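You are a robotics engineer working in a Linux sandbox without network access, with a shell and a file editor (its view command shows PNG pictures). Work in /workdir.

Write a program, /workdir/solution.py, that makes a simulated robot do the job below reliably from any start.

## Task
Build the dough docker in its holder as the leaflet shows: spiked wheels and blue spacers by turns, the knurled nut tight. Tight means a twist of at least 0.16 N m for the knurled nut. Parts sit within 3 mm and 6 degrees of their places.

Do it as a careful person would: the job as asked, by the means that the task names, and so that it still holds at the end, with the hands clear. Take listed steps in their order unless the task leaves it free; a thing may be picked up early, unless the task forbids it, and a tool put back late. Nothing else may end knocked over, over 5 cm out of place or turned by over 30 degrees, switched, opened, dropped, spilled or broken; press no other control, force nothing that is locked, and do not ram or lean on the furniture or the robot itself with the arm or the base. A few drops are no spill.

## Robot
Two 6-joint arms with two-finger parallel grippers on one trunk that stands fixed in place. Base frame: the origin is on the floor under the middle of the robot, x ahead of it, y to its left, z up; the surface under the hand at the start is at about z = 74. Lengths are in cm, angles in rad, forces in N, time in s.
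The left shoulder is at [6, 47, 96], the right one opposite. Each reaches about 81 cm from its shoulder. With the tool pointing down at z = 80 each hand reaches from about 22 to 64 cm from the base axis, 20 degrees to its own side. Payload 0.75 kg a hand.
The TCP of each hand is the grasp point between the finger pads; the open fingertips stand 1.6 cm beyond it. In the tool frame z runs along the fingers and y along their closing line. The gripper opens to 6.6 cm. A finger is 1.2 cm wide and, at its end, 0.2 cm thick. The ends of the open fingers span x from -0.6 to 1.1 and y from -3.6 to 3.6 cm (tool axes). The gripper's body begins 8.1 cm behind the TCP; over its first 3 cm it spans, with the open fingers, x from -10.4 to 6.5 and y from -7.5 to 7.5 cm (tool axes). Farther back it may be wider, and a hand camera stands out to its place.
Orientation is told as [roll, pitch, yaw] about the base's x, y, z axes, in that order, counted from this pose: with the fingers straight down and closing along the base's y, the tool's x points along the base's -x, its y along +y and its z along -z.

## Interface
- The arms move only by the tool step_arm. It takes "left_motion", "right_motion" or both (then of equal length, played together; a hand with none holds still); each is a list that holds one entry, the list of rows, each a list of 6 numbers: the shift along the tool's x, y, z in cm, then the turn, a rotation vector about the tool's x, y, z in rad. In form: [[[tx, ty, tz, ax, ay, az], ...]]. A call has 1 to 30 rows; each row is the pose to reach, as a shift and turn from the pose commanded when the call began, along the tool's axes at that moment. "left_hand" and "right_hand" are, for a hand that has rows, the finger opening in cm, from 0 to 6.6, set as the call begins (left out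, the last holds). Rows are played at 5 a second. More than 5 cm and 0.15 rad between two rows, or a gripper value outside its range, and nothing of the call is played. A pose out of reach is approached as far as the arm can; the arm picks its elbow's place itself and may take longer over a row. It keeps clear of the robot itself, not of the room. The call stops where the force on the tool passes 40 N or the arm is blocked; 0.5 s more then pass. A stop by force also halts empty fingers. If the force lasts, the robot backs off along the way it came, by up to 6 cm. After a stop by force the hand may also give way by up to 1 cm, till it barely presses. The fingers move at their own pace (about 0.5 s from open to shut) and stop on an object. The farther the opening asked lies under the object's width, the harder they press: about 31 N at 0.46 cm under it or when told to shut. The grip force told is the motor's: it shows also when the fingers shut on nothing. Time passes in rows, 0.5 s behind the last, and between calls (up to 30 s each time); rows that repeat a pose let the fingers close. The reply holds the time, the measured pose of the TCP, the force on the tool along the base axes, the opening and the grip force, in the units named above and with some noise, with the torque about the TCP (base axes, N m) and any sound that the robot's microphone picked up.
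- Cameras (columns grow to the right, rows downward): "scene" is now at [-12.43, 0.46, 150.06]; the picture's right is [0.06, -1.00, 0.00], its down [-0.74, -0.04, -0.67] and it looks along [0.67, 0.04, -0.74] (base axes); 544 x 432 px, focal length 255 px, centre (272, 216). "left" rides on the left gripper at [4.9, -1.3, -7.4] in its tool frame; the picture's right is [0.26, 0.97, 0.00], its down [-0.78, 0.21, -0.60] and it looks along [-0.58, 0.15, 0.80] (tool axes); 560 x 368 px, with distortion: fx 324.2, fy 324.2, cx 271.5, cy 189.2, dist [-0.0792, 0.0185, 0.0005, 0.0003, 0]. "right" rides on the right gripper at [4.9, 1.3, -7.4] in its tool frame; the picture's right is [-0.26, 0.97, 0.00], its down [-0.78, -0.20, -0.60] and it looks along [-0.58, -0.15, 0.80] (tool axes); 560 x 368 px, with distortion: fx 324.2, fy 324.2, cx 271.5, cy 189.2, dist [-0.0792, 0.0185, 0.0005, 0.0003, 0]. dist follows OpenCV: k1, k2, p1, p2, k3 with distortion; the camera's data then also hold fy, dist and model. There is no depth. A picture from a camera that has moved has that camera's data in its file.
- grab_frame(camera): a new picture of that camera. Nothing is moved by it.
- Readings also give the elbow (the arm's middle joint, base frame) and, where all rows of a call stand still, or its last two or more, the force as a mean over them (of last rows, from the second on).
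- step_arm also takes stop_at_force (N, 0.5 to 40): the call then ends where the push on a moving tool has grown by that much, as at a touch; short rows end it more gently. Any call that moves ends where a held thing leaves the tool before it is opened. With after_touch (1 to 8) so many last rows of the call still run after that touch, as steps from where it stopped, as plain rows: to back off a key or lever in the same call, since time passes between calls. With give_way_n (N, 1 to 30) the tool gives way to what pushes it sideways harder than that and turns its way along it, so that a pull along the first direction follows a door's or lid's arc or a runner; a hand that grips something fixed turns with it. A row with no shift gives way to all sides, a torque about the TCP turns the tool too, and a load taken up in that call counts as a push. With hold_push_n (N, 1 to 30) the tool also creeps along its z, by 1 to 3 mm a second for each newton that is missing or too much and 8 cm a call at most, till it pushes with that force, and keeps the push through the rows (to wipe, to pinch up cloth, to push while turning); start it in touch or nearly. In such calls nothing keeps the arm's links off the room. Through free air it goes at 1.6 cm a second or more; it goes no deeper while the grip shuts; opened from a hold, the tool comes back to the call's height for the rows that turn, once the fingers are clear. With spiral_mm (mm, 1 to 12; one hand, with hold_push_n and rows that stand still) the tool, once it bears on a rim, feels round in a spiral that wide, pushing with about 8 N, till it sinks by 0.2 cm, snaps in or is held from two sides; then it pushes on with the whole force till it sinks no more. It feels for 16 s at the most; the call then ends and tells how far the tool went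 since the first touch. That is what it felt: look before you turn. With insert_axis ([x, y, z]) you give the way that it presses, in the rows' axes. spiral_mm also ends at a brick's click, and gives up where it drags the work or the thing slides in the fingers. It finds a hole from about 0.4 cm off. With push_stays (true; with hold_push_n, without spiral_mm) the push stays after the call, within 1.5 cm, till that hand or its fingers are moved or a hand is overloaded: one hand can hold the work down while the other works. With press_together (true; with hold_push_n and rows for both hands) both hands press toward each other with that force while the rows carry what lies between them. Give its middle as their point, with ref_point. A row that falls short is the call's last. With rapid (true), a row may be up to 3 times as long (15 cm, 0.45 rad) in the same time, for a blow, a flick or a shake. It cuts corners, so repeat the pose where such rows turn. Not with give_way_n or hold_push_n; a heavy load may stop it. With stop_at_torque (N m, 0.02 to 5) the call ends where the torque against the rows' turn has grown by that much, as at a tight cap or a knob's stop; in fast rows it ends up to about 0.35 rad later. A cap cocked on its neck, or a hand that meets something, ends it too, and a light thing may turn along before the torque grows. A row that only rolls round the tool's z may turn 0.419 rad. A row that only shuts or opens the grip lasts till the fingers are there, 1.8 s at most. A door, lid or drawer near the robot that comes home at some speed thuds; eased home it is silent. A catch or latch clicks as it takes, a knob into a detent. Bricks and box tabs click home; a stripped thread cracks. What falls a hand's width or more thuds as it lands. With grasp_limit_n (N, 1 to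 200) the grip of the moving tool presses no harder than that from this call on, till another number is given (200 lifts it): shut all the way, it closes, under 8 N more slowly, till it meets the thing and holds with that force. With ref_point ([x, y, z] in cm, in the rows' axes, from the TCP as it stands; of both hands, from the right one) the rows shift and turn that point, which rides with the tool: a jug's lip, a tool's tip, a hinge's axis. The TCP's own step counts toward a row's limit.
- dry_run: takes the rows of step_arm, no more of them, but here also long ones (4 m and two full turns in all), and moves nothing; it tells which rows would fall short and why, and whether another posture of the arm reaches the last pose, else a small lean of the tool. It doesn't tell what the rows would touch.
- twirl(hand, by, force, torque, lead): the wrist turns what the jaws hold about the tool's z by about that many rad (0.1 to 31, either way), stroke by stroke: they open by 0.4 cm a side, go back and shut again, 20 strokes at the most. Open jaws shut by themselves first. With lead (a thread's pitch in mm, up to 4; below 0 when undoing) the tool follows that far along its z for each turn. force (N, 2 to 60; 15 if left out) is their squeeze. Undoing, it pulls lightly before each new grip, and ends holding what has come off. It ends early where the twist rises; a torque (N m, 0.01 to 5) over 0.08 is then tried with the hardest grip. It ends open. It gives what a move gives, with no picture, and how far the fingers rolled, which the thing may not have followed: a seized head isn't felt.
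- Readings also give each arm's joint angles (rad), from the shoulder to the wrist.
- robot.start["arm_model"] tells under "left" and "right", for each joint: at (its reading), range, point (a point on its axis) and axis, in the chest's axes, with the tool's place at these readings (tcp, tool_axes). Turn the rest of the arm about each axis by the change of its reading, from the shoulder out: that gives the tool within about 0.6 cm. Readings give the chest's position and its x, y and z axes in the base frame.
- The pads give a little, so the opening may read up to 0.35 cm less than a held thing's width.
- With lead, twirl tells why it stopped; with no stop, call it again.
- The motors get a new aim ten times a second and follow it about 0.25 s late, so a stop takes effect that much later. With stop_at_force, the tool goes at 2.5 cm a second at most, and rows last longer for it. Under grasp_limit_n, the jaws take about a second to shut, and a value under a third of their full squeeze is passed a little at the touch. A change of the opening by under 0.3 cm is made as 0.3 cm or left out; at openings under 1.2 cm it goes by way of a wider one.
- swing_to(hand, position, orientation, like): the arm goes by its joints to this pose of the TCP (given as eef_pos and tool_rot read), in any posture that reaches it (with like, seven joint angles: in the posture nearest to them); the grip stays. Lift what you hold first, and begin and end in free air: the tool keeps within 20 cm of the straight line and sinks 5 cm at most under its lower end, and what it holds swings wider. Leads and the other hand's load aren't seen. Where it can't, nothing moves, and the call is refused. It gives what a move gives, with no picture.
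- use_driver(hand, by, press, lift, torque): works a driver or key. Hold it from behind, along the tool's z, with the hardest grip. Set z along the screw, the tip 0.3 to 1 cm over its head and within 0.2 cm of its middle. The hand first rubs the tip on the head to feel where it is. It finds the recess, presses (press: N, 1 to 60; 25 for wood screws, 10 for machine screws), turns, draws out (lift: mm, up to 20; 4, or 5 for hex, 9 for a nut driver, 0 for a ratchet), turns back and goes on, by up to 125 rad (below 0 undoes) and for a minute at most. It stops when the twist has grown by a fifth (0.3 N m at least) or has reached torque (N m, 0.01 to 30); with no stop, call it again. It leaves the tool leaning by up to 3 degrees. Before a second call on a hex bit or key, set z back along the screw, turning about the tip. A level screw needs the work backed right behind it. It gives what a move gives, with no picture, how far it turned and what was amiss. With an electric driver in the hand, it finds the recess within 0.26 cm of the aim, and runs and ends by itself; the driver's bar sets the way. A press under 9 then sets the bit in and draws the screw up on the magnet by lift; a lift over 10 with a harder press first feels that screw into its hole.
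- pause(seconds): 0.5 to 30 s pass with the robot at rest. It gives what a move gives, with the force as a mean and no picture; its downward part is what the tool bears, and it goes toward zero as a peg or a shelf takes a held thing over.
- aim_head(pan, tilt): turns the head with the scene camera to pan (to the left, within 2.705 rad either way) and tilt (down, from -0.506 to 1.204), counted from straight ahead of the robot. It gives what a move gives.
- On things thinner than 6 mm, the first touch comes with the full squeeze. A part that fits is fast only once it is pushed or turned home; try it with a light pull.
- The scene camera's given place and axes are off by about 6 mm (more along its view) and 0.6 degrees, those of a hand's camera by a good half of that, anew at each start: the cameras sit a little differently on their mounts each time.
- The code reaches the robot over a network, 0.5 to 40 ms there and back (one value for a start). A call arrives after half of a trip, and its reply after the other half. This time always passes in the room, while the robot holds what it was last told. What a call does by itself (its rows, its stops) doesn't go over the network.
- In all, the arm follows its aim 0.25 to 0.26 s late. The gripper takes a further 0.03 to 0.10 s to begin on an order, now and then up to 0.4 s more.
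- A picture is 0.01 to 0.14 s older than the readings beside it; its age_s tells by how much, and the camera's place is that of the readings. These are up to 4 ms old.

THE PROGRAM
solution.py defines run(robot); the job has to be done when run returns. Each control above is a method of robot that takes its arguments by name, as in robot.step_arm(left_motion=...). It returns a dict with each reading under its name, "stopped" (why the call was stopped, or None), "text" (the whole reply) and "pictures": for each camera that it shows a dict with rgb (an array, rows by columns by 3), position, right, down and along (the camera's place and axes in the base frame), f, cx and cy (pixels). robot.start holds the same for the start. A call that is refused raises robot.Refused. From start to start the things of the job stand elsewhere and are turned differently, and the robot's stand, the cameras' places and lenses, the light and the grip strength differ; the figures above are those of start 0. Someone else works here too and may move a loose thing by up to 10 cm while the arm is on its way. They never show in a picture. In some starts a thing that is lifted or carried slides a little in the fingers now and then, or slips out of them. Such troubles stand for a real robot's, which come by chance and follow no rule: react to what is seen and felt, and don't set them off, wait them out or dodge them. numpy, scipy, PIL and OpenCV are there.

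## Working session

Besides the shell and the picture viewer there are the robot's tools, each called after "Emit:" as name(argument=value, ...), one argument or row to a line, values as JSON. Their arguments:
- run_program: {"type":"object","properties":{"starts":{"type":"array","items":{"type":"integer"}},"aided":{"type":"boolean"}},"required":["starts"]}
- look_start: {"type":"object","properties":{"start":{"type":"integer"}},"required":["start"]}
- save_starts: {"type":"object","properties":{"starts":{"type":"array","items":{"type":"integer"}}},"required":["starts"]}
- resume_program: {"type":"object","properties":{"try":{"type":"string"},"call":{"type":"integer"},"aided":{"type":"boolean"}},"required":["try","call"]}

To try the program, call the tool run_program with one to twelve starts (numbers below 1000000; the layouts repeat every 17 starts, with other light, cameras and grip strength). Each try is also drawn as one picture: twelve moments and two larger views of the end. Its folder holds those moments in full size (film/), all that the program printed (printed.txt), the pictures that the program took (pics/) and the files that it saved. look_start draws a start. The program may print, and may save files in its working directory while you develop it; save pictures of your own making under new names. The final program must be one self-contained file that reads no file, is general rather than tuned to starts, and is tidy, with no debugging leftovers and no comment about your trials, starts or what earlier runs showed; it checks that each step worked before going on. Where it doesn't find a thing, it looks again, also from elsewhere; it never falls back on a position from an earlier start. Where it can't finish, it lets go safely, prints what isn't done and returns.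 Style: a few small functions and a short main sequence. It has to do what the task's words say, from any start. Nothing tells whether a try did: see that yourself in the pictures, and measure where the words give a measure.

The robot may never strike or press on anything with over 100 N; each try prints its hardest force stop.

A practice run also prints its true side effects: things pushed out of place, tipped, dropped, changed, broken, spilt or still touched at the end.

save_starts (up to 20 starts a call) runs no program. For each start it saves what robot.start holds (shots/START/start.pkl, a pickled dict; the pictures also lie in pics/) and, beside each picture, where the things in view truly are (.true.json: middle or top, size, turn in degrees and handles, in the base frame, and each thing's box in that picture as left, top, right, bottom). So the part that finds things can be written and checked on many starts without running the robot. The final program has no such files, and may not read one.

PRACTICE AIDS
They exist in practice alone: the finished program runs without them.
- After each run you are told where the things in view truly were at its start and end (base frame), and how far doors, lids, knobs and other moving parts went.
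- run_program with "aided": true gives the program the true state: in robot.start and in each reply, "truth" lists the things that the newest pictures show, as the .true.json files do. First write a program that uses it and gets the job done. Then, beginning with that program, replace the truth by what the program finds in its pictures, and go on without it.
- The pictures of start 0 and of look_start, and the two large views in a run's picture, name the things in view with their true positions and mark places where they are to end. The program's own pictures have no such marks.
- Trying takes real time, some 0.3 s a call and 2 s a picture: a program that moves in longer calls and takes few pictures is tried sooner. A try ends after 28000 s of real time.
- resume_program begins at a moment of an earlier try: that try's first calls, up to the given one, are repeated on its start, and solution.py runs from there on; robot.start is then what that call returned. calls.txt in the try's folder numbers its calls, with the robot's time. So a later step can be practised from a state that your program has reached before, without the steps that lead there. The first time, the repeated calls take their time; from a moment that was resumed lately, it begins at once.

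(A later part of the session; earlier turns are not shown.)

```bash
cd /workdir && cat src/h_pick.py src/i_holder.py src/j_tip.py
```

```text
# ---------------------------------------------------------------- picking up and putting down

PAD_X, HOVER = 0.3, shift(z=-4.5)
LEANS = (0, 0.2, 0.45, 0.65, -0.3)
FAR_LEANS = (0, 0.3, -0.3, 0.6, -0.6, -0.75, -0.9)


def table_grip(point, yaw, lean, pad_x=PAD_X):
    """The tool pose whose pads lie over a point of the table, with the fingertips just clear of it."""
    height = 0.12 + 0.5 * abs(np.sin(lean)) + 0.55 * np.cos(lean)
    return tool(point + (0, 0, height), yaw, lean) @ shift(-pad_x, 0, -1.1)


def part_grips(thing, ways):
    """The grips on a round part for some (cost, arm, lean); on a wheel each finger lies between two spikes."""
    yaws = heading(thing.pose) + (YAWS[1::2] if thing.kind is WHEEL else YAWS)
    return [Option(cost, arm, [grip @ HOVER, grip], 2 * thing.kind.radius)
            for cost, arm, lean in ways for yaw in yaws for grip in [table_grip(thing.pose[:3, 3], yaw, lean)]]


def withdraw(arm, width):
    """Lets go and backs out along the fingers."""
    arm.let_go(wide(width))
    arm.slide(arm.pose @ HOVER)


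def shut_on(arm, width, **options):
    """Squeezes a thing of some width; unless the fingers meet it, the hand backs out again."""
    arm.grip(width - 0.75, **options)
    if arm.squeeze < 15 or arm.opening > width + 0.2:
        withdraw(arm, width)
        raise Unfinished("the fingers did not get hold")


def take(arm, grip, width, feel=1.2):
    for short in (2.8, 1.6):
        arm.slide(grip @ shift(z=-short), wide(width))
    arm.land(grip, feel)
    shut_on(arm, width)


def topple(bench, arm, view, thing):
    """If a round part stands on its rim, knocks it flat: the shut fingers come down beside it and open."""
    radius, half = thing.kind.radius, thing.kind.thickness / 2
    body = Solid(lathed((radius, -half), (radius, half)), thing.kind.solids[0].edge)
    solids = placed(shift(z=radius - 0.05) @ turn(x=np.pi / 2), [body])
    fit = best_of(view.seek(solids, on_table(*thing.pose[:2, 3], yaw), ON_TABLE * (1, 1, 3, 1, 1, 1), 1.0) for yaw in YAWS[:12:2])
    poses = [(abs(lean), table_grip(apply(fit.pose, (0, side * (half + 1.3), 1.2 * radius)), heading(fit.pose) + flip, lean))
             for lean in FAR_LEANS for side in (-1, 1) for flip in (0, np.pi)]
    option = fit.support > 0.7 and bench.choose([Option(cost, arm, [lifted(pose, 4), pose], OPEN) for cost, pose in poses])
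    if option:
        bench.travel(arm, option.poses[0], 0)
        arm.sink(option.poses[1])
        withdraw(arm, OPEN)


def measure(bench, arm, thing):
    """Looks at a thing from close by and gives it as it lies now."""
    view = bench.look(arm)
    bench.note(view)
    near = [(norm(other.pose[:2, 3] - thing.pose[:2, 3]), other) for other in bench.things
            if other.kind.name == thing.kind.name]
    distance, found = min(near, key=lambda entry: entry[0], default=(np.inf, None))
    if distance < 3:
        fit = view.seek(found.kind.solids, found.pose, [0.6, 0.6, 0.2, 0.005, 0.005, 0.1], 1.0, (8, 5, 3, 2))
        if fit.support > (0.72 if found.kind.radius else 0.45):
            found.pose = fit.pose
            return found
        bench.things.remove(found)
        if found.kind in (SPACER, NUT):
            topple(bench, arm, view, found)
    raise Unfinished(f"the {thing.kind.name} is not where it was")


def easiest(bench, things, grips):
    """Of some things, the one that has the best of all grips(thing), or None."""
    found = [(option.cost, thing) for thing in things if (option := bench.choose(grips(thing), but=[thing]))]
    return min(found, key=lambda entry: entry[0], default=(0, None))[1]


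def pick(bench, thing, grips):
    """Takes a thing up by the best of grips(thing), each a pose to look from and one to grip at; gives the arm."""
    for _ in range(3):
        option = thing and bench.choose(grips(thing), but=[thing])
        if option is None:
            break
        arm = option.arm
        bench.travel(arm, option.poses[0], OPEN)
        thing = measure(bench, arm, thing)
        option = bench.choose([one for one in grips(thing) if one.arm is arm and arm.miss(one.poses[0]) < 2.5], [thing])
        if option:
            take(arm, option.poses[1], option.width)
            bench.things.remove(thing)
            pose = inverse(arm.pose) @ lifted(thing.pose, arm.pose[2, 3] - option.poses[1][2, 3])
            arm.held = Thing(thing.kind, pose) if thing.kind.radius else Thing(FRAME, pose @ thing.kind.lying)
            arm.slide(lifted(arm.pose, 5))
            return arm
    raise Unfinished("found no way to grip the next thing")


def put_down(bench, arm, toward, avoid=()):
    """Lays what a hand holds on a free spot of the table, well in reach of the arm toward."""
    kind, held = arm.held.kind, arm.held.pose
    spots = GRID[::12, ::12].reshape(-1, 2)
    obstacles = bench.obstacles() + [footprint(thing)[0] for thing in avoid]
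    room = np.min([gap(obstacle, spots) for obstacle in obstacles] + [bench.room[cell(spots)] - 4], axis=0)
    free = np.minimum(room, bench.inside(spots)) > (kind.radius or 8) + 3
    costs = 0.3 * np.maximum(norm(spots - toward.shoulder[:2], axis=1) - 52, 0) + 0.05 * norm(spots - arm.pose[:2, 3], axis=1)
    costs += 0.5 * np.maximum(29 - spots[:, 0], 0)
    rests = [np.eye(4)] if kind.radius else [frame.lying for frame in LYING_FRAMES] + [shift(-8, 0, -FOOT)]
    poses = [(cost, on_table(*spot, yaw) @ rest @ inverse(held))
             for cost, spot in zip(costs[free], spots[free]) for yaw in YAWS[::2] for rest in rests]
    option = bench.choose([Option(cost, arm, [lifted(pose, 5), lifted(pose, 2)]) for cost, pose in poses if pose[2, 2] < -0.6])
    if option is None:
        raise Unfinished(f"no free spot for the {kind.name}")
    bench.travel(arm, option.poses[0])
    arm.land(lifted(option.poses[0], -4.9))
    place = arm.pose @ held
    withdraw(arm, arm.opening)
    if kind is FRAME:
        kind = max(LYING_FRAMES, key=lambda frame: (place @ inverse(frame.lying))[2, 2])
        place = place @ inverse(kind.lying)
    bench.things.append(Thing(kind, on_table(*place[:2, 3], heading(place))))


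def move_part(bench, things, toward=None, avoid=()):
    """Carries one of some round parts to a better spot, with whichever hand can."""
    def grips(thing):
        return part_grips(thing, [(abs(lean), arm, lean) for arm in bench.arms if not arm.held for lean in FAR_LEANS])

    arm = pick(bench, easiest(bench, things, grips), grips)
    put_down(bench, arm, toward or arm, avoid)


# ---------------------------------------------------------------- bringing the holder in reach

# The tool's poses, in the frame's axes, for holding the axle's top with the closing line along the handle.
# They lean such that the hand's camera sees the frame's foot.
TOP_GRIPS = [tool((0, 0, -2.3), yaw, 0.2) @ shift(-PAD_X, 0, -0.3) for yaw in (np.pi / 2, -np.pi / 2)]


def straight_down(arm, point, roll=0.0):
    """The tool pose that points down at a point with the last joint at roll."""
    way = point - arm.shoulder
    pose = tool(point, np.arctan2(way[1], way[0]) + np.pi)
    return pose @ turn(z=roll - arm.joints_for(pose)[5])


def top_grips(bench, arm, seat, spare=1.0):
    """The grips by which an arm can set the frame on a seat, with the back of the hand clear of the leaflet."""
    return [grip for grip in TOP_GRIPS if bench.room[cell(apply(seat @ grip, HAND_BALLS[6, :3]))] > -2
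            and arm.reaches(seat @ grip, spare) and arm.reaches(lifted(seat @ grip, 5), spare)]


def suits(bench, taker, holder, spare):
    """Whether, with the holder there, one arm can set the frame in and either arm can turn the nut."""
    seat = holder @ SEAT
    return top_grips(bench, taker, seat, spare) and any(
        arm.reaches(straight_down(arm, seat[:3, 3] + (0, 0, 1.8)), spare) for arm in bench.arms)


def trail(holder, way, length):
    """The holder on its way when it is pulled by its ring: it swings round as a trailer of some length does."""
    count, poses = int(norm(way) / 2) + 1, [holder @ SOCKET]
    for _ in range(count):
        front = poses[-1][:3, 3] + way / count
        tail = apply(poses[-1], (length, 0, 0)) - front
        poses.append(upright(front, np.arctan2(tail[1], tail[0])))
    return [Thing(HOLDER, pose @ inverse(SOCKET)) for pose in poses[1:]]


def plan_pull(bench, taker):
    """The least troublesome pull that makes the holder suit: its way, its sweep, and the things in that."""
    plans, socket = [], (bench.holder.pose @ SOCKET)[:3, 3]
    for way in block(range(-30, 11, 2), range(-24, 25, 2), [0]):
        trails = [trail(bench.holder.pose, way, length) for length in (16, 40)]
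        if all(suits(bench, taker, holders[-1].pose, 1.8) for holders in trails):
            sweep = sum(trails, [])
            corners = np.vstack([apply(holder.pose, PLATE) for holder in sweep])
            margin = min(bench.room[cell(corners)].min(), bench.inside(corners).min(), gap(ROBOT_BASE, corners).min() - 2.4)
            blockers = [thing for thing in bench.things if overlaps(thing, sweep, 0.7)]
            shoulders = np.array([arm.shoulder[:2] for arm in bench.arms if norm(socket + way - arm.shoulder) < 69])
            relays = sum(norm(shoulders - thing.pose[:2, 3], axis=1).min() > 66 for thing in bench.things if thing.kind.radius)
            cost = norm(way) + 5 * relays + sum(6 if thing.kind.radius else 40 for thing in blockers) + 20 * max(0, 2 - margin)
            plans.append((cost, way, sweep, blockers))
    if not plans:
        raise Unfinished("the holder cannot be brought in reach")
    return min(plans, key=lambda plan: plan[0])[1:]


def ring_grips(bench, way):
    """Ways to take the holder by its ring and pull it, best along the closing line."""
    point = (bench.holder.pose @ SOCKET)[:3, 3] + (0, 0, 1.3)
    grips = [(abs(lean) + 2 * abs(np.cos(yaw - np.arctan2(way[1], way[0]))), table_grip(point, yaw, lean))
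             for yaw in YAWS for lean in FAR_LEANS]
    return [Option(cost, arm, [grip @ shift(z=-9), grip, shift(*way) @ grip], 2 * RING_RADIUS)
            for cost, grip in grips for arm in bench.free_arms(point)]


def pull(bench, way):
    """Pulls the holder some way by its ring, taking some weight off it, and finds it again."""
    option = bench.choose(ring_grips(bench, way), but=[bench.holder])
    if option is None:
        raise Unfinished("no way to grip the holder")
    arm, (hover, grip, _) = option.arm, option.poses
    bench.travel(arm, hover, OPEN)
    fit = bench.look(arm).seek(HOLDER.solids, bench.holder.pose, [0.6, 0.6, 0.4, 0.01, 0.01, 0.03], 1.0)
    if fit.support < 0.55:
        raise Unfinished("the holder is not where it was")
    grip = shift(*(fit.pose @ SOCKET - bench.holder.pose @ SOCKET)[:3, 3]) @ grip
    take(arm, grip, option.width)
    start, gone, lead = lifted(arm.pose, 2), 0 * way, 2 * way / norm(way)
    for _ in range(3):
        poses = line(shift(*gone) @ start, shift(*way + lead) @ start, 0.7)
        free = arm.follow([arm.joints_for(pose) for pose in poses], free=False)
        gone = (arm.pose - start)[:3, 3] * (1, 1, 0)
        if not free or norm(way - gone) < 1:
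            break
        lead += (way - gone) / max(1, norm(way - gone) / 2)
    if arm.squeeze > 5:
        arm.slide(shift(*gone) @ lifted(start, -2), free=False)
    withdraw(arm, option.width)
    bench.holder = trail(bench.holder.pose, gone, 20)[-1]
    locate_holder(bench)
    calibrate(bench, arm, 1)


def bring_holder(bench, taker):
    """Pulls the holder to where the arms can do their work, first clearing its way."""
    for _ in range(12):
        if suits(bench, taker, bench.holder.pose, 1.25):
            return
        way, sweep, blockers = plan_pull(bench, taker)
        if any(thing.kind.radius for thing in blockers):
            move_part(bench, [thing for thing in blockers if thing.kind.radius], avoid=sweep)
        else:
            pull(bench, way / np.ceil(norm(way) / 10))
    raise Unfinished("the holder did not come in reach")


# ---------------------------------------------------------------- finding the axle's tip

def beside(arm, pose, tip):
    """Two poses, turned as a given one, in which the camera sees the tip on either side of the fingers."""
    seen = apply(inverse(pose), tip)
    return [arm.eased(pose @ shift(*seen - (x, y * arm.sign, 5.6)), tip) for x, y in ((1.5, 4.7), (0.5, -4.6))]


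def tip_rays(view, guess, reach):
    """Where a view shows an even grey disc with edges along the thread's outline: (score, way from the camera)."""
    colour = view.colour * np.float32((1, 4, 1))
    slope = (cv2.Sobel(colour, -1, 1, 0) + 1j * cv2.Sobel(colour, -1, 0, 1)) / 8
    power = (abs(slope) ** 2).sum(2)
    grain = (slope ** 2).sum(2) / (power + 0.012 ** 2)
    layers = np.float32(np.dstack([grain.real, grain.imag, power / (power + 0.012 ** 2), view.colour[..., 2]]))
    steps = np.linspace(-reach, reach, 171)
    points = guess + block(steps, steps, [0])
    pixels = view.project(points)

    def around(pattern):
        return sample(layers, pixels[:, None] + view.project(pattern) - view.project(guess))

    face = around(guess + np.r_[ring(0.17, 0, 12), ring(0.08, 0, 6)]).mean(1)
    score = -0.45 * face[:, 2] - np.maximum(abs(face[:, 3]) - 0.2, 0)
    for corners in (lathed((0.39, -1.3), (0.39, -0.1), (0.29, 0)), ring(0.29, 0)):
        outline, _, normals = view.outline(guess + corners)
        upper = outline[:, 2] > guess[2] - 1.29
        found = around(outline[upper])
        score += ((found[..., 0] - 1j * found[..., 1]) * (normals[upper] @ (1, 1j)) ** 2).real.mean(1) / 2
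    score = np.float32(score * (sample(view.hidden, pixels[None])[0] == 0)).reshape(171, 171)
    peaks = np.flatnonzero((score > 0.15) & (score == cv2.dilate(score, np.ones((15, 15)))))
    return [(score.flat[peak], points[peak] - view.pose[:3, 3]) for peak in peaks]


def find_tip(views, guess, reach):
    """The point near a guess where the rays of two views best meet on the axle's end, and their score."""
    cameras, best = np.array([view.pose[:3, 3] for view in views]), (guess, 0.0)
    for pair in product(*[tip_rays(view, guess, reach) for view in views]):
        scores, rays = map(np.array, zip(*pair))
        lengths = np.linalg.lstsq(rays.T * (1, -1), cameras[1] - cameras[0], rcond=None)[0]
        ends = cameras + lengths[:, None] * rays
        score = scores.mean() - 0.4 * norm(ends[0] - ends[1]) ** 2 - 0.5 * ((ends[:, 2].mean() - guess[2]) / reach) ** 2
        if score > best[1]:
            best = ends.mean(0), score
    return best


def sight_tip(bench, arm, poses, guess, reach=2.0):
    """Looks at the tip from two poses beside it; gives its place and the last view."""
    bench.travel(arm, poses[0])
    views = [bench.look(arm)]
    arm.slide(poses[1], pitch=3)
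    views.append(bench.look(arm))
    tip, score = find_tip(views, guess, reach)
    if score < 0.25:
        raise Unfinished("the axle's tip is not where it should be")
    return tip, views[1]
```

```bash
cd /workdir && cat src/k_frame.py src/l_thread.py src/m_nut.py src/n_main.py; cat dev/harness.py dev/all.py
```

```text
# ---------------------------------------------------------------- the frame

HANDLE_WIDTH, AXLE_WIDTH = 2.6, 1.0


def handle_grips(thing, arm):
    """Ways to take the lying frame by the near end of its handle."""
    frame = thing.pose @ thing.kind.lying
    point = np.r_[apply(frame, (9.9, 0, HANDLE_Z))[:2], thing.pose[2, 3]]
    grips = [(abs(lean) + flip, table_grip(point, heading(frame) + flip * np.pi, lean))
             for lean in (-0.7, -0.5, -0.25, 0, 0.25, 0.5) for flip in (0, 1)]
    return [Option(cost, arm, [grip @ shift(z=-9), grip], HANDLE_WIDTH) for cost, grip in grips]


def hold_out(bench, giver, grips):
    """Turns the frame upright where the other hand can take it by one of the grips."""
    taker, options = bench.other(giver), []
    for point in block((34, 41), (-9, 0, 9), (TABLE + 24, TABLE + 29)):
        for yaw in YAWS:
            for tilt in (0, -0.3, 0.3):
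                frame = upright(point, yaw) @ turn(x=tilt)
                pose = frame @ inverse(giver.held.pose)
                if giver.reaches(pose) and any(
                        all(taker.reaches(stop, 1.5) for stop in [frame @ grip] + beside(taker, frame @ grip, point))
                        for grip in grips):
                    options.append(Option(10 * abs(tilt), giver, [pose, pose @ HOVER @ HOVER]))
    option = bench.choose(options)
    if option is None:
        raise Unfinished("no place to hand the frame over")
    bench.travel(giver, option.poses[0])


def hand_over(bench, giver):
    """Passes the frame from the hand that has its handle to the other, which takes the top of its axle."""
    taker = bench.other(giver)
    grips = top_grips(bench, taker, bench.seat)
    hold_out(bench, giver, grips)
    frame = giver.pose @ giver.held.pose
    option = bench.choose([Option(0, taker, beside(taker, frame @ grip, frame[:3, 3]) + [frame @ grip], AXLE_WIDTH)
                           for grip in grips], [giver.held])
    if option is None:
        raise Unfinished("no way to take the frame by its axle")
    tip, _ = sight_tip(bench, taker, option.poses, frame[:3, 3], 3.5)
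    error = shift(*tip - frame[:3, 3])
    taker.slide(error @ option.poses[2] @ HOVER)
    take(taker, error @ option.poses[2], AXLE_WIDTH, 0)
    taker.held = Thing(FRAME, inverse(taker.pose) @ error @ frame)
    withdraw(giver, OPEN)
    giver.slide(giver.pose @ HOVER)


def sight_frame(bench, arm):
    """The poses of the frame in the hand and of its seat, from one picture by that hand."""
    view, pinch = arm.look(), arm.pose @ arm.held.pose @ PINCH
    frame = best_of(view.fit(FRAME_FROM_ABOVE, pinch @ turn(x=tilt) @ turn(z=yaw) @ shift(z=drop),
                             [0.08, 0.25, 0.3, 0.05, 0.012, 0.1], (12, 8, 5, 3, 2))
                    for tilt, yaw, drop in block(np.linspace(-0.24, 0.24, 7), np.linspace(-0.3, 0.3, 5), (0, -0.7)))
    view.hide(FRAME.solids, frame.pose @ inverse(PINCH), 2)
    view.hide(finger_solids(arm.opening), arm.pose)
    holder = view.seek(HOLDER.solids, bench.holder.pose, [0.5, 0.5, 0.15, 0.01, 0.01, 0.02], 0.8)
    if frame.support < 0.55 or holder.support < 0.6:
        raise Unfinished("the frame is not to be seen over the holder")
    socket = apply(holder.pose @ SOCKET, (0, 0, RING_TOP))
    return (inverse(arm.pose) @ frame.pose @ inverse(PINCH),
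            upright(socket, heading(holder.pose)) @ shift(z=-RING_TOP) @ inverse(SOCKET) @ SEAT)


def is_seated(bench, arm):
    """Whether the foot of the frame in a hand is seen to be down in the socket."""
    with suppress(Unfinished):
        held, seat = sight_frame(bench, arm)
        foot = apply(inverse(seat) @ arm.pose @ held, (0, 0, FOOT))
        return norm(foot[:2]) < 0.5 and foot[2] < FOOT + 0.75
    return False


def insert(bench, arm):
    """Sets the frame's foot on the socket's rim at a slant, and sweeps it across till it drops in."""
    def at(along, high, slant=0.0, aside=0.0):
        side = np.sign(apply(inverse(seat), arm.shoulder)[0])
        return seat @ shift(side * along, aside, FOOT + high) @ turn(y=side * slant) @ shift(z=-FOOT) @ inverse(held)

    held, seat = arm.held.pose, bench.seat
    nearer = (arm.shoulder - seat[:3, 3]) * (1, 1, 0)
    bench.travel(arm, shift(*5 * nearer / norm(nearer)) @ at(0, 10.5))
    for aside in (0, 0, 0.15, -0.15, 0, 0.25, -0.25):
        for _ in range(4):
            held, seat = sight_frame(bench, arm)
            if arm.miss(at(3, 5)) < 0.7:
                break
            arm.slide(at(3, 5))
        for high in (3.6, 2.9, 2.3):
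            arm.slide(at(-0.45, high, 0.06, aside))
        for along, high, slant, pitch in ((-0.45, 1, 0.06, 0.7), (0.9, 0.7, 0.06, 0.25), (0, 0.1, 0, 0.25)):
            arm.slide(at(along, high, slant, aside), free=False, pitch=pitch)
        if is_seated(bench, arm):
            return
        arm.slide(at(0, 4), free=False)
        arm.slide(at(3, 5))
    raise Unfinished("the frame's foot did not go into the socket")


def set_frame(bench):
    """Takes the frame up by its handle, hands it over, sets it in the holder and sees that it stands there."""
    if bench.frame_is_out():
        holding = next((arm for arm in bench.arms if arm.held), None)
        if holding and holding.held.kind is not FRAME:
            put_down(bench, holding, holding)
            holding = None
        if holding:
            giver = holding if holding.opening > 1.5 * AXLE_WIDTH else bench.other(holding)
        else:
            giver = bench.free_arms(bench.lying(FRAME)[0].pose[:3, 3])[0]
        taker = bench.other(giver)
        bring_holder(bench, taker)
        if not holding:
            pick(bench, next(iter(bench.lying(FRAME)), None), lambda thing: handle_grips(thing, giver))
        if giver.held:
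            hand_over(bench, giver)
        insert(bench, taker)
        withdraw(taker, AXLE_WIDTH)
    tip = bench.seat[:3, 3]
    option = bench.choose([Option(0, arm, beside(arm, tool(tip, yaw, 0.4), tip))
                           for arm in bench.arms for yaw in YAWS])
    if option is None:
        raise Unfinished("no arm reaches the axle")
    sight_tip(bench, option.arm, option.poses, tip)
    bench.built.append(FRAME)


# ---------------------------------------------------------------- wheels and spacers

def over_axle(bench, arm, held):
    """The best way to hold a part level at the axle: two poses beside the tip, then on it and down the axle."""
    tip = bench.seat[:3, 3]
    poses = [upright(tip, yaw) @ inverse(held) for yaw in YAWS]
    return bench.choose([Option(0, arm, beside(arm, pose, tip) + [pose, lifted(pose, -5)]) for pose in poses], [bench.holder])


def fetch(bench, kind):
    """Has a hand hold a part of this kind such that it can put it on the axle; gives that arm."""
    def grips(thing):
        return part_grips(thing, ways)

    for arm in bench.arms:
        if arm.held:
            return arm
    ways = [(onward.cost + 2 * abs(lean - 0.4), arm, lean) for arm in bench.arms for lean in LEANS
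            if (onward := over_axle(bench, arm, inverse(table_grip(np.zeros(3), 0, lean))))]
    if not ways:
        raise Unfinished("no arm reaches the axle")
    if not easiest(bench, bench.lying(kind), grips):
        move_part(bench, bench.lying(kind), min(ways, key=lambda way: way[0])[1])
    return pick(bench, easiest(bench, bench.lying(kind), grips), grips)


def aim_at_tip(bench, arm):
    """Sights the tip and the held part; gives the pose that sets the part on the tip."""
    option = over_axle(bench, arm, arm.held.pose)
    if option is None:
        raise Unfinished(f"no way to hold the {arm.held.kind.name} over the axle")
    tip, view = sight_tip(bench, arm, option.poses, bench.seat[:3, 3])
    fit = view.seek(arm.held.kind.solids, arm.pose @ arm.held.pose, [0.3] * 3 + [0.03, 0.03, 0.1], 0.4, (16, 10, 6, 3, 2))
    if fit.support < 0.55:
        raise Unfinished(f"the {arm.held.kind.name} is not to be seen in the hand")
    arm.held.pose = inverse(arm.pose) @ fit.pose
    return shift(*tip - (option.poses[2] @ arm.held.pose)[:3, 3]) @ option.poses[2]


def slip_on(bench, arm):
    """Lowers the held part over the tip, trying a little aside if it does not sink; gives the pose at the tip."""
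    for aside in np.r_[np.zeros((2, 3)), ring(0.13, 0, 3), -ring(0.13, 0, 3)]:
        goal = shift(*aside) @ aim_at_tip(bench, arm)
        for height in (1.7, 1.0):
            arm.slide(lifted(goal, height), pitch=2.5)
        arm.settle(lifted(goal, 0.4))
        if arm.sink(lifted(goal, -0.7)) < 0.5 and arm.sink(lifted(goal, -1.2)) < 0.95:
            return goal
        arm.slide(lifted(goal, 3))
    raise Unfinished(f"the {arm.held.kind.name} did not go over the tip")


def guide_down(bench, arm, depth):
    """Guides the held part some way down the axle, righting the frame if that leans, and lets it drop."""
    goal, kind = slip_on(bench, arm), arm.held.kind
    back = bench.way_upright((goal @ arm.held.pose)[:3, 3])
    way = back * (norm(back) > 0.4) - (0, 0, depth)
    for share in (0.55, 1):
        if arm.sink(shift(*share * way) @ goal) > 0.6:
            arm.slide(lifted(goal, 3))
            raise Unfinished(f"the {kind.name} did not slide down the axle")
    arm.let_go(wide(2 * kind.radius))
    arm.slide(lifted(goal, 4))


def tops_stack(bench, kind, height):
    """Whether the top of the stack is seen to be blue for a spacer, and a light face for a wheel."""
    for slant in (0.3, 0.6, 0):
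        if view := bench.look_at(apply(bench.seat, (0, 0, height)), 15 - height, slant):
            pixels = view.project(apply(bench.seat, [ring(radius, height) for radius in (0.7, 1.0, 1.3)]))
            light, _, blue = cv2.split(sample(view.colour, pixels))
            is_light = np.median(light[2]) > np.median(view.colour[..., 0]) - 0.2
            if kind is (SPACER if np.mean(blue > 0.4) > 0.12 else is_light and WHEEL):
                return True
    return False


def thread_part(bench):
    """Puts the next part on the axle, unless one has fallen onto it, and sees that it lies on top."""
    kind = ORDER[len(bench.built)]
    top = COLLAR + sum(part.thickness for part in bench.built)
    if not (bench.missing()[kind.name] and tops_stack(bench, kind, top + kind.thickness)):
        guide_down(bench, fetch(bench, kind), min(5, -top - 0.5))
        if not tops_stack(bench, kind, top + kind.thickness) and search(bench):
            raise Unfinished(f"the {kind.name} is not on the axle")
    bench.built.append(kind)


# ---------------------------------------------------------------- the nut

NUT_WIDTH, STROKE = 2 * NUT.radius, 2.85
NUT_FOOT = -1.05  # under the tip, halfway down the thread
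NUT_GRIP = np.array([0, 0, 2.1])  # the TCP over the nut's foot, with the fingertips clear of the top wheel
TIGHT = 0.18  # N m over the twist of the freely running nut


def seat_nut(bench):
    """Sets the nut on the tip, where it stays without the hand."""
    arm = fetch(bench, NUT)
    slip_on(bench, arm)
    arm.sink(arm.pose)
    arm.let_go(wide(NUT_WIDTH))
    arm.slide(lifted(arm.pose, 4))


def across(bench, arm):
    """The angle of the last joint at which the fingers close across the holder."""
    return (arm.joints_for(tool(bench.seat[:3, 3], heading(bench.seat)))[5] + np.pi / 2) % np.pi - np.pi / 2


def sight_nut(bench, arm, guess, roll):
    """Opens the hand, turns it to roll and finds the nut between the fingers."""
    arm.grip(OPEN)
    arm.roll(roll)
    fit = bench.look(arm).seek(NUT.solids, shift(*guess), [0.4] * 3 + [0.04, 0.04, 0.1], 1.0, (16, 10, 6, 3, 2))
    if fit.support < 0.68 or abs(fit.pose[2, 3] - bench.seat[2, 3] - NUT_FOOT) > 1.1:
        arm.slide(lifted(arm.pose, 4))
        raise Unfinished("the nut is not to be seen on the axle")
    return fit.pose[:3, 3]


def grip_nut(arm, place, roll, within, force):
    arm.settle(straight_down(arm, place + NUT_GRIP, roll), within)
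    shut_on(arm, NUT_WIDTH, grasp_limit_n=force)


def straighten(bench, arm, nut, within):
    """Rights the frame, which a twist tilts, by shutting the fingers where the nut belongs; gives the nut's place."""
    for slack in np.linspace(0, 0.1, 6):
        nut = sight_nut(bench, arm, nut, across(bench, arm))
        back = bench.way_upright(nut)
        if norm(back) < within + slack:
            return nut
        grip_nut(arm, nut + back, across(bench, arm), 0.08, 25)
    withdraw(arm, OPEN)
    raise Unfinished("the frame does not stay upright")


def twist_home(arm, running):
    """Twists the gripped nut slowly till the readings show it tight, or it has turned too far for that."""
    twists = [0, 0]
    for _ in range(24):
        arm.play([arm.aim @ turn(z=0.025)] * 2)
        twists.append(arm.twist - running)
        if np.mean(twists[-3:]) > TIGHT:
            return True
    return False


def screw_down(bench, arm, nut):
    """Turns the nut stroke by stroke till it is stopped, then twists it tight; gives its place."""
    runs = []
    for stroke in range(14):
        nut = sight_nut(bench, arm, nut, -STROKE)
        bench.way_upright(nut)
        grip_nut(arm, nut, -STROKE, 0.2, 25)
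        if arm.roll(STROKE, pace=0.2, stop_at_torque=0.12, **({"hold_push_n": 4} if stroke == 0 else {})):
            runs.append(arm.twist)
        else:
            grip_nut(arm, straighten(bench, arm, nut, 0.25), across(bench, arm), 0.15, 200)
            if twist_home(arm, np.median(runs or 0.06)):
                return nut
    withdraw(arm, OPEN)
    raise Unfinished("the nut did not get tight")


def fit_nut(bench):
    """Puts the nut on, unless it is, and tightens it, leaving the frame upright."""
    if bench.lying(NUT) or any(arm.held for arm in bench.arms):
        seat_nut(bench)
    nut = apply(bench.seat, (0, 0, NUT_FOOT))
    option = bench.choose([Option(0, arm, [arm.eased(straight_down(arm, nut + (0, 0, 5.5), across(bench, arm)), nut)]
                                  + [straight_down(arm, nut + NUT_GRIP, roll) for roll in np.linspace(-2.5, 2.5, 9)], OPEN)
                           for arm in bench.arms], [bench.holder])
    if option is None:
        raise Unfinished("no arm can turn the nut")
    arm = option.arm
    bench.travel(arm, option.poses[0], OPEN)
    nut = sight_nut(bench, arm, nut, across(bench, arm))
    arm.slide(straight_down(arm, nut + NUT_GRIP, across(bench, arm)))
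    nut = screw_down(bench, arm, straighten(bench, arm, nut, 0.4))
    straighten(bench, arm, nut, 0.1)
    withdraw(arm, OPEN)


# ---------------------------------------------------------------- the job

def recover(bench, setbacks):
    """Looks over the bench again; after every second setback a held part is laid down, to be gripped anew."""
    bench.shunned += [arm.joints for arm in bench.arms if arm.miss(arm.rest) > 5]
    if bench.holder:
        bench.note(locate_holder(bench))
        calibrate(bench, bench.free_arms(bench.holder.pose[:3, 3])[0], 1)
        for arm in bench.arms:
            if arm.held and arm.opening > 1.5 * AXLE_WIDTH and setbacks % 2 == 0:
                put_down(bench, arm, arm)
        search(bench)


def attempt(bench, step):
    for setbacks in range(7):
        try:
            if setbacks:
                recover(bench, setbacks)
            step(bench)
            bench.shunned = []
            return
        except (Unfinished, bench.robot.Refused) as trouble:
            print("Setback:", trouble)
    raise Unfinished


def clear_hands(bench):
    for arm in bench.arms:
        with suppress(Unfinished, bench.robot.Refused):
            if arm.held:
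                put_down(bench, arm, arm)
        with suppress(Unfinished, bench.robot.Refused):
            bench.park(arm)


STEPS = [("find the things", survey), ("set the frame in the holder", set_frame),
         *[(f"put on {kind.name} {number // 2 + 1}", thread_part) for number, kind in enumerate(STACK)],
         ("put on the nut and tighten it", fit_nut)]


def run(robot):
    bench = Bench(robot)
    for number, (_, step) in enumerate(STEPS):
        try:
            attempt(bench, step)
        except Unfinished:
            print("Not done:", "; ".join(name for name, _ in STEPS[number:]))
            break
    else:
        print("The dough docker is built and its nut is tight.")
    clear_hands(bench)

# ================================================================ development harness
import pickle, io, base64, time, traceback, zlib, sys
np.set_printoptions(precision=2,suppress=True,linewidth=170)
LOG=[]; DEV=dict(n=0,truth=[],clock=0,bench=None)
class Proxy:
    def __init__(s,robot): s.robot=robot; s.start=robot.start; s.Refused=robot.Refused; DEV['truth']=robot.start.get('truth',[])
    def __getattr__(s,name):
        f=getattr(s.robot,name)
        def call(**k):
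            r=f(**k); DEV['n']+=1; DEV['clock']=r.get('clock',DEV['clock']); DEV['reply']=r; DEV['truth']=r.get('truth',DEV['truth'])
            for p in r.get('pictures',{}).values(): p['n']=DEV['n']; p['cam']=k.get('camera')
            LOG.append(('call',DEV['n'],name,k,{a:b for a,b in r.items() if a!='pictures'}))
            if r.get('stopped') or 'out of reach' in r['text'] or 'sound' in r['text'].lower(): say('  !!',name,r.get('stopped'),[l[:160] for l in r['text'].split('\n') if 'reach' in l or 'sound' in l.lower()])
            return r
        return call
import builtins
TRACE=open('trace.txt','w')
def say(*a):
    builtins.print(f"[{DEV['n']} {DEV['clock']:.0f}s]",*a,file=TRACE,flush=True)
def true(name,near=None):
    T=[t for t in DEV['truth'] if name in t['name']]
    if near is not None: T.sort(key=lambda t:norm(np.array(t['centre'][:2])-np.array(near)[:2]))
    return T
def brief(t): return t['name'].split()[-1],t['centre'],t['yaw'],t['tilt']
_fit=View.fit
def fit_logged(s,solids,guess,spread,*a,**k):
    f=_fit(s,solids,guess,spread,*a,**k)
    LOG.append(('fit',s.picture.get('n'),s.picture.get('cam'),s.pose.copy(),zlib.compress(s.hidden.tobytes()),[tuple(x) for x in solids],guess,f.pose,f.support,next(n for n in (sys._getframe(k).f_code.co_name for k in (1,2,3,4,5,6,7)) if n not in ('seek','<listcomp>','<genexpr>','best_of','fit_logged'))))
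    return f
View.fit=fit_logged
_look=Arm.look
def look_logged(s):
    v=_look(s); LOG.append(('look',v.picture['n'],s.side,s.joints.copy(),s.opening,v.pose.copy(),s.pose,{k:x for k,x in v.picture.items() if k!='rgb'},DEV['truth'])); return v
Arm.look=look_logged
def _shared(): return dict(HOLDER=HOLDER,WHEEL=WHEEL,SPACER=SPACER,NUT=NUT,F0=LYING_FRAMES[0],F1=LYING_FRAMES[1],FRAME=FRAME)
def freeze(o):
    if isinstance(o,Proxy): return ('@','robot')
    for k,v in _shared().items():
        if o is v: return ('@',k)
    if isinstance(o,tuple) and hasattr(o,'_fields'): return ('@nt',type(o).__name__,[freeze(x) for x in o])
    if isinstance(o,Arm): return ('@',o.side)
    if isinstance(o,Thing): return ('@nt','Thing',[freeze(o.kind),o.pose])
    if isinstance(o,list): return [freeze(x) for x in o]
    return o
def thaw(o,env):
    if isinstance(o,tuple) and len(o) and isinstance(o[0],str) and o[0]=='@': return env[o[1]]
    if isinstance(o,tuple) and len(o) and isinstance(o[0],str) and o[0]=='@nt': return globals()[o[1]](*[thaw(x,env) for x in o[2]])
    if isinstance(o,list): return [thaw(x,env) for x in o]
    return o
def mark(b,label,**extra):
    fz=lambda d:{k:freeze(v) for k,v in d.items() if k!='reply'}
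    open(f"cp_{DEV['n']}.bin",'wb').write(zlib.compress(pickle.dumps((DEV['n'],fz(b.__dict__),fz(b.left.__dict__),fz(b.right.__dict__),fz(extra)))))
    say('== mark',label)
def restore(robot,blob):
    n,B,L,R,extra=pickle.loads(zlib.decompress(blob)); DEV['n']=n
    b=Bench.__new__(Bench); env=dict(_shared(),robot=robot,left=Arm.__new__(Arm),right=Arm.__new__(Arm))
    for o,d in ((b,B),(env['left'],L),(env['right'],R)): o.__dict__.update({k:thaw(v,env) for k,v in d.items()})
    b.left.errors=b.state[:12]; b.right.errors=b.state[12:24]
    if robot is not None and 'left_eef_pos' in robot.start:
        for a in b.arms: a.read(robot.start)
    DEV.update({k:thaw(v,env) for k,v in extra.items()})
    return b
import functools
def trace(name,after=None,before=None,cls=None):
    f=getattr(cls,name) if cls else globals()[name]
    @functools.wraps(f)
    def g(*a,**k):
        if before: say(name,*before(*a,**k))
        r=f(*a,**k)
        if after:
            try: say(' ',name,*after(r,*a,**k))
            except Exception as e: say(' ',name,'trace error',repr(e))
        return r
    setattr(cls,name,g) if cls else globals().__setitem__(name,g)
def tr(name,near=None):
    T=true(name,near)
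    if near is not None and len(near)>2: T.sort(key=lambda t:norm(np.array(t['centre'])-near))
    return brief(T[0])[1:] if T else None
def force(arm): return DEV['reply'].get(arm.side+'_contact_force')
def hp(b): return b.holder.pose[:2,3],round(np.degrees(heading(b.holder.pose)),1),'true',tr('holder')
def sup(k=1):
    best={}
    for e in LOG[::-1]:
        if e[0]=='look': break
        if e[0]=='fit': best[len(e[5])]=max(best.get(len(e[5]),0),round(float(e[8]),2))
    return best
def lean(p): return round(float(np.arccos(-p[2,2])*np.sign(p[2,0])),2)
def traces():
    trace('calibrate',lambda r,b,a,n:(a.side,*hp(b)))
    trace('locate_holder',lambda r,b:hp(b))
    trace('learn_from_holder',lambda r,b,a,v:(r,sup()),cls=Bench)
    trace('search',lambda r,b:(r,dict(Counter(t.kind.name for t in b.things))))
    trace('measure',lambda r,b,a,t:(a.side,'lean',lean(a.pose),r.kind.name,r.pose[:3,3],'moved',round(norm(r.pose[:2,3]-t.pose[:2,3]),1),'true',tr(r.kind.name,r.pose[:2,3])))
    trace('shut_on',lambda r,a,w,**k:(w,a.opening,DEV['reply'][a.side+'_gripper_force']))
    trace('follow',lambda r,a,*x,**k:(r,a.pose[:3,3],force(a)),cls=Arm) if 0 else 0
    trace('land',lambda r,a,g,*f:((a.pose-g)[:3,3],force(a),[(round(e[4][a.side+'_eef_pos'][2]-DEV['reply'][a.side+'_eef_pos'][2],2),e[4][a.side+'_contact_force'][2]) for e in LOG[-5:-1] if e[0]=='call' and e[2]=='step_arm']),cls=Arm)
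    trace('put_down',lambda r,b,*a:(b.things[-1].pose[:2,3],))
    trace('plan_pull',lambda r,b,t:(r[0],[(x.kind.name,x.pose[:2,3]) for x in r[2]]))
    trace('pull',lambda r,b,w:hp(b),lambda b,w:(w,*hp(b)))
    trace('hand_over',lambda r,b,g:(lean(b.other(g).pose),apply(b.other(g).pose@b.other(g).held.pose,(9.1,0,-8)),tr('frame')))
    trace('find_tip',lambda r,v,g,h:(r[0],'off',r[0]-g,'score',round(float(r[1]),2)))
    trace('sight_frame',lambda r,b,w:(sup(),step_between(r[1]@shift(z=FOOT),w.pose@r[0]@shift(z=FOOT))*(1,1,1,57.3,57.3,57.3),'in hand',step_between(w.held.pose@PINCH,r[0]@PINCH)*(1,1,1,57.3,57.3,57.3),'seat',r[1][:3,3],tr('frame')))
    trace('is_seated',lambda r,b,a:(r,force(a)))
    trace('way_upright',lambda r,b,t:(round(b.asides[-1],2),round(norm(r),2)),cls=Bench)
    trace('topple',lambda r,b,a,v,t:(sup(),tr(t.kind.name,t.pose[:2,3])))
    trace('settle',lambda r,a,g,*x:(r,(a.pose-g)[:3,3]),cls=Arm)
    trace('aim_at_tip',lambda r,b,a:(a.side,lean(a.pose),sup(),a.held.pose[:3,3],tr(a.held.kind.name,(a.pose@a.held.pose)[:3,3]),tr('frame')))
    trace('tops_stack',lambda r,b,k,h:(r,tr(k.name,apply(b.seat,(0,0,h-.6))),tr('frame')))
    trace('sight_nut',lambda r,b,a,g,h:(sup(),r,tr('nut'),tr('frame')))
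    trace('twist_home',lambda r,a,run:(r,run,[e[4][a.side+'_torque'][2] for e in LOG[-26:] if e[0]=='call' and len(e[3].get(a.side+'_motion',[[]])[0])==2]))
    _roll=Arm.roll
    def roll(a,x,*o,**k):
        r=_roll(a,x,*o,**k)
        if k: say('  stroke',r,round(a.twist,2),round(a.joints[5],2),a.pose[:3,3],force(a),a.opening)
        return r
    Arm.roll=roll
    def marked(name):
        f=globals()[name]
        def g(b,*a): r=f(b,*a); mark(b,name,step=1); return r
        globals()[name]=g
    marked('bring_holder'); marked('hand_over')
    _seat=seat_nut
    def seat(b): _seat(b); mark(b,'seat_nut',step=len(STEPS)-1)
    globals()['seat_nut']=seat
    _sink=Arm.sink
    def sink(a,g):
        r=_sink(a,g)
        if sys._getframe(1).f_code.co_name!='land': say('    sink',round(r,2),(a.pose-g)[:3,3],force(a),tr('frame') if a.held and a.held.kind is FRAME else '')
        return r
    Arm.sink=sink
    _pr=print
    def pr(*a,**k):
        if a and a[0]=='Setback:':
            e=a[1]; say('SETBACK',e,'@','>'.join(f.name for f in traceback.extract_tb(e.__traceback__) if f.name!='g')); DEV['setbacks']=DEV.get('setbacks',0)+1
            if DEV['setbacks']>=DEV.get('limit',12): raise KeyError('too many setbacks')
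        else: _pr(*a,**k)
    globals()['print']=pr
def steps(b,first=None,last=99):
    for k,(name,step) in list(enumerate(STEPS))[DEV.get('step',0) if first is None else first:last+1]:
        attempt(b,step); mark(b,name,step=k+1)
    clear_hands(b)
def run(robot):
    traces(); robot=Proxy(robot); t=time.time()
    try:
        b=restore(robot,base64.b64decode(CHECKPOINT)) if CHECKPOINT else Bench(robot)
        DEV['bench']=b; experiment(b)
    except Exception as e: traceback.print_exc(file=TRACE); builtins.print('ERROR',repr(e))
    say('end; real',round(time.time()-t),'cpu',round(time.process_time())); builtins.print('setbacks',DEV.get('setbacks',0))
    pickle.dump(LOG,open('log.pkl','wb'))
def experiment(b): steps(b)
```

```bash
cd /workdir && for r in runs/040*; do echo "== $r"; grep -h "SETBACK\|end; real" $r/trace.txt | cut -c1-220; done
```

```text
== runs/040_start13
[375 543s] SETBACK the nut is not where it was @ attempt>fit_nut>seat>seat_nut>fetch>pick>measure
[474 728s] end; real 1608 cpu 52
== runs/040_start14
[605 923s] end; real 1924 cpu 87
== runs/040_start15
[23 59s] SETBACK the spacer is not where it was @ attempt>set_frame>bring_holder>move_part>pick>measure
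[166 312s] SETBACK something slipped out of the left hand @ attempt>thread_part>guide_down>slip_on>slide>follow>play
[291 493s] SETBACK the wheel did not slide down the axle @ attempt>thread_part>guide_down
[442 698s] SETBACK the fingers did not get hold @ attempt>thread_part>fetch>pick>take>shut_on
[618 988s] end; real 2001 cpu 73
== runs/040_start18
[290 452s] SETBACK the fingers did not get hold @ attempt>thread_part>fetch>pick>take>shut_on
[367 558s] SETBACK the fingers did not get hold @ attempt>thread_part>fetch>move_part>pick>take>shut_on
[373 572s] SETBACK the spacer is not where it was @ attempt>thread_part>fetch>move_part>pick>measure
[572 884s] end; real 1915 cpu 70
== runs/040_start19
[178 249s] SETBACK the wheel is not where it was @ attempt>thread_part>fetch>pick>measure
[343 462s] SETBACK the nut is not to be seen in the hand @ attempt>fit_nut>seat>seat_nut>slip_on>aim_at_tip
[352 480s] SETBACK the nut is not to be seen in the hand @ attempt>fit_nut>seat>seat_nut>slip_on>aim_at_tip
[466 678s] end; real 1620 cpu 38
== runs/040_start24
[121 194s] SETBACK the wheel is not where it was @ attempt>thread_part>fetch>pick>measure
[319 438s] SETBACK something slipped out of the left hand @ attempt>fit_nut>seat>seat_nut>fetch>pick>slide>follow>play
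[326 458s] SETBACK the nut is not where it was @ attempt>fit_nut>seat>seat_nut>fetch>pick>measure
[333 481s] SETBACK the nut is not where it was @ attempt>fit_nut>seat>seat_nut>fetch>pick>measure
[340 504s] SETBACK the nut is not where it was @ attempt>fit_nut>seat>seat_nut>fetch>pick>measure
[347 526s] SETBACK the nut is not where it was @ attempt>fit_nut>seat>seat_nut>fetch>pick>measure
[357 552s] SETBACK the nut is not where it was @ attempt>fit_nut>seat>seat_nut>fetch>pick>measure
[364 569s] SETBACK the nut is not where it was @ attempt>fit_nut>seat>seat_nut>fetch>pick>measure
[364 569s] end; real 1046 cpu 49
== runs/040_start28
[202 359s] SETBACK the frame's foot did not go into the socket @ attempt>set_frame>insert
[573 879s] end; real 1926 cpu 77
== runs/040_start33
[508 790s] end; real 1740 cpu 58
== runs/040_start4
[474 700s] end; real 1599 cpu 48
== runs/040_start5
[361 536s] SETBACK the spacer is not where it was @ attempt>thread_part>fetch>move_part>pick>measure
[368 558s] SETBACK the spacer is not where it was @ attempt>thread_part>fetch>move_part>pick>measure
[374 576s] SETBACK the spacer is not where it was @ attempt>thread_part>fetch>move_part>pick>measure
[381 596s] SETBACK the spacer is not where it was @ attempt>thread_part>fetch>move_part>pick>measure
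[388 617s] SETBACK the spacer is not where it was @ attempt>thread_part>fetch>move_part>pick>measure
[395 637s] SETBACK the spacer is not where it was @ attempt>thread_part>fetch>move_part>pick>measure
[402 660s] SETBACK the spacer is not where it was @ attempt>thread_part>fetch>move_part>pick>measure
[402 660s] end; real 1180 cpu 66
== runs/040_start8
[475 727s] end; real 1602 cpu 53
== runs/040_start9
[160 253s] SETBACK the wheel is not where it was @ attempt>thread_part>fetch>pick>measure
[468 685s] end; real 1573 cpu 40
```

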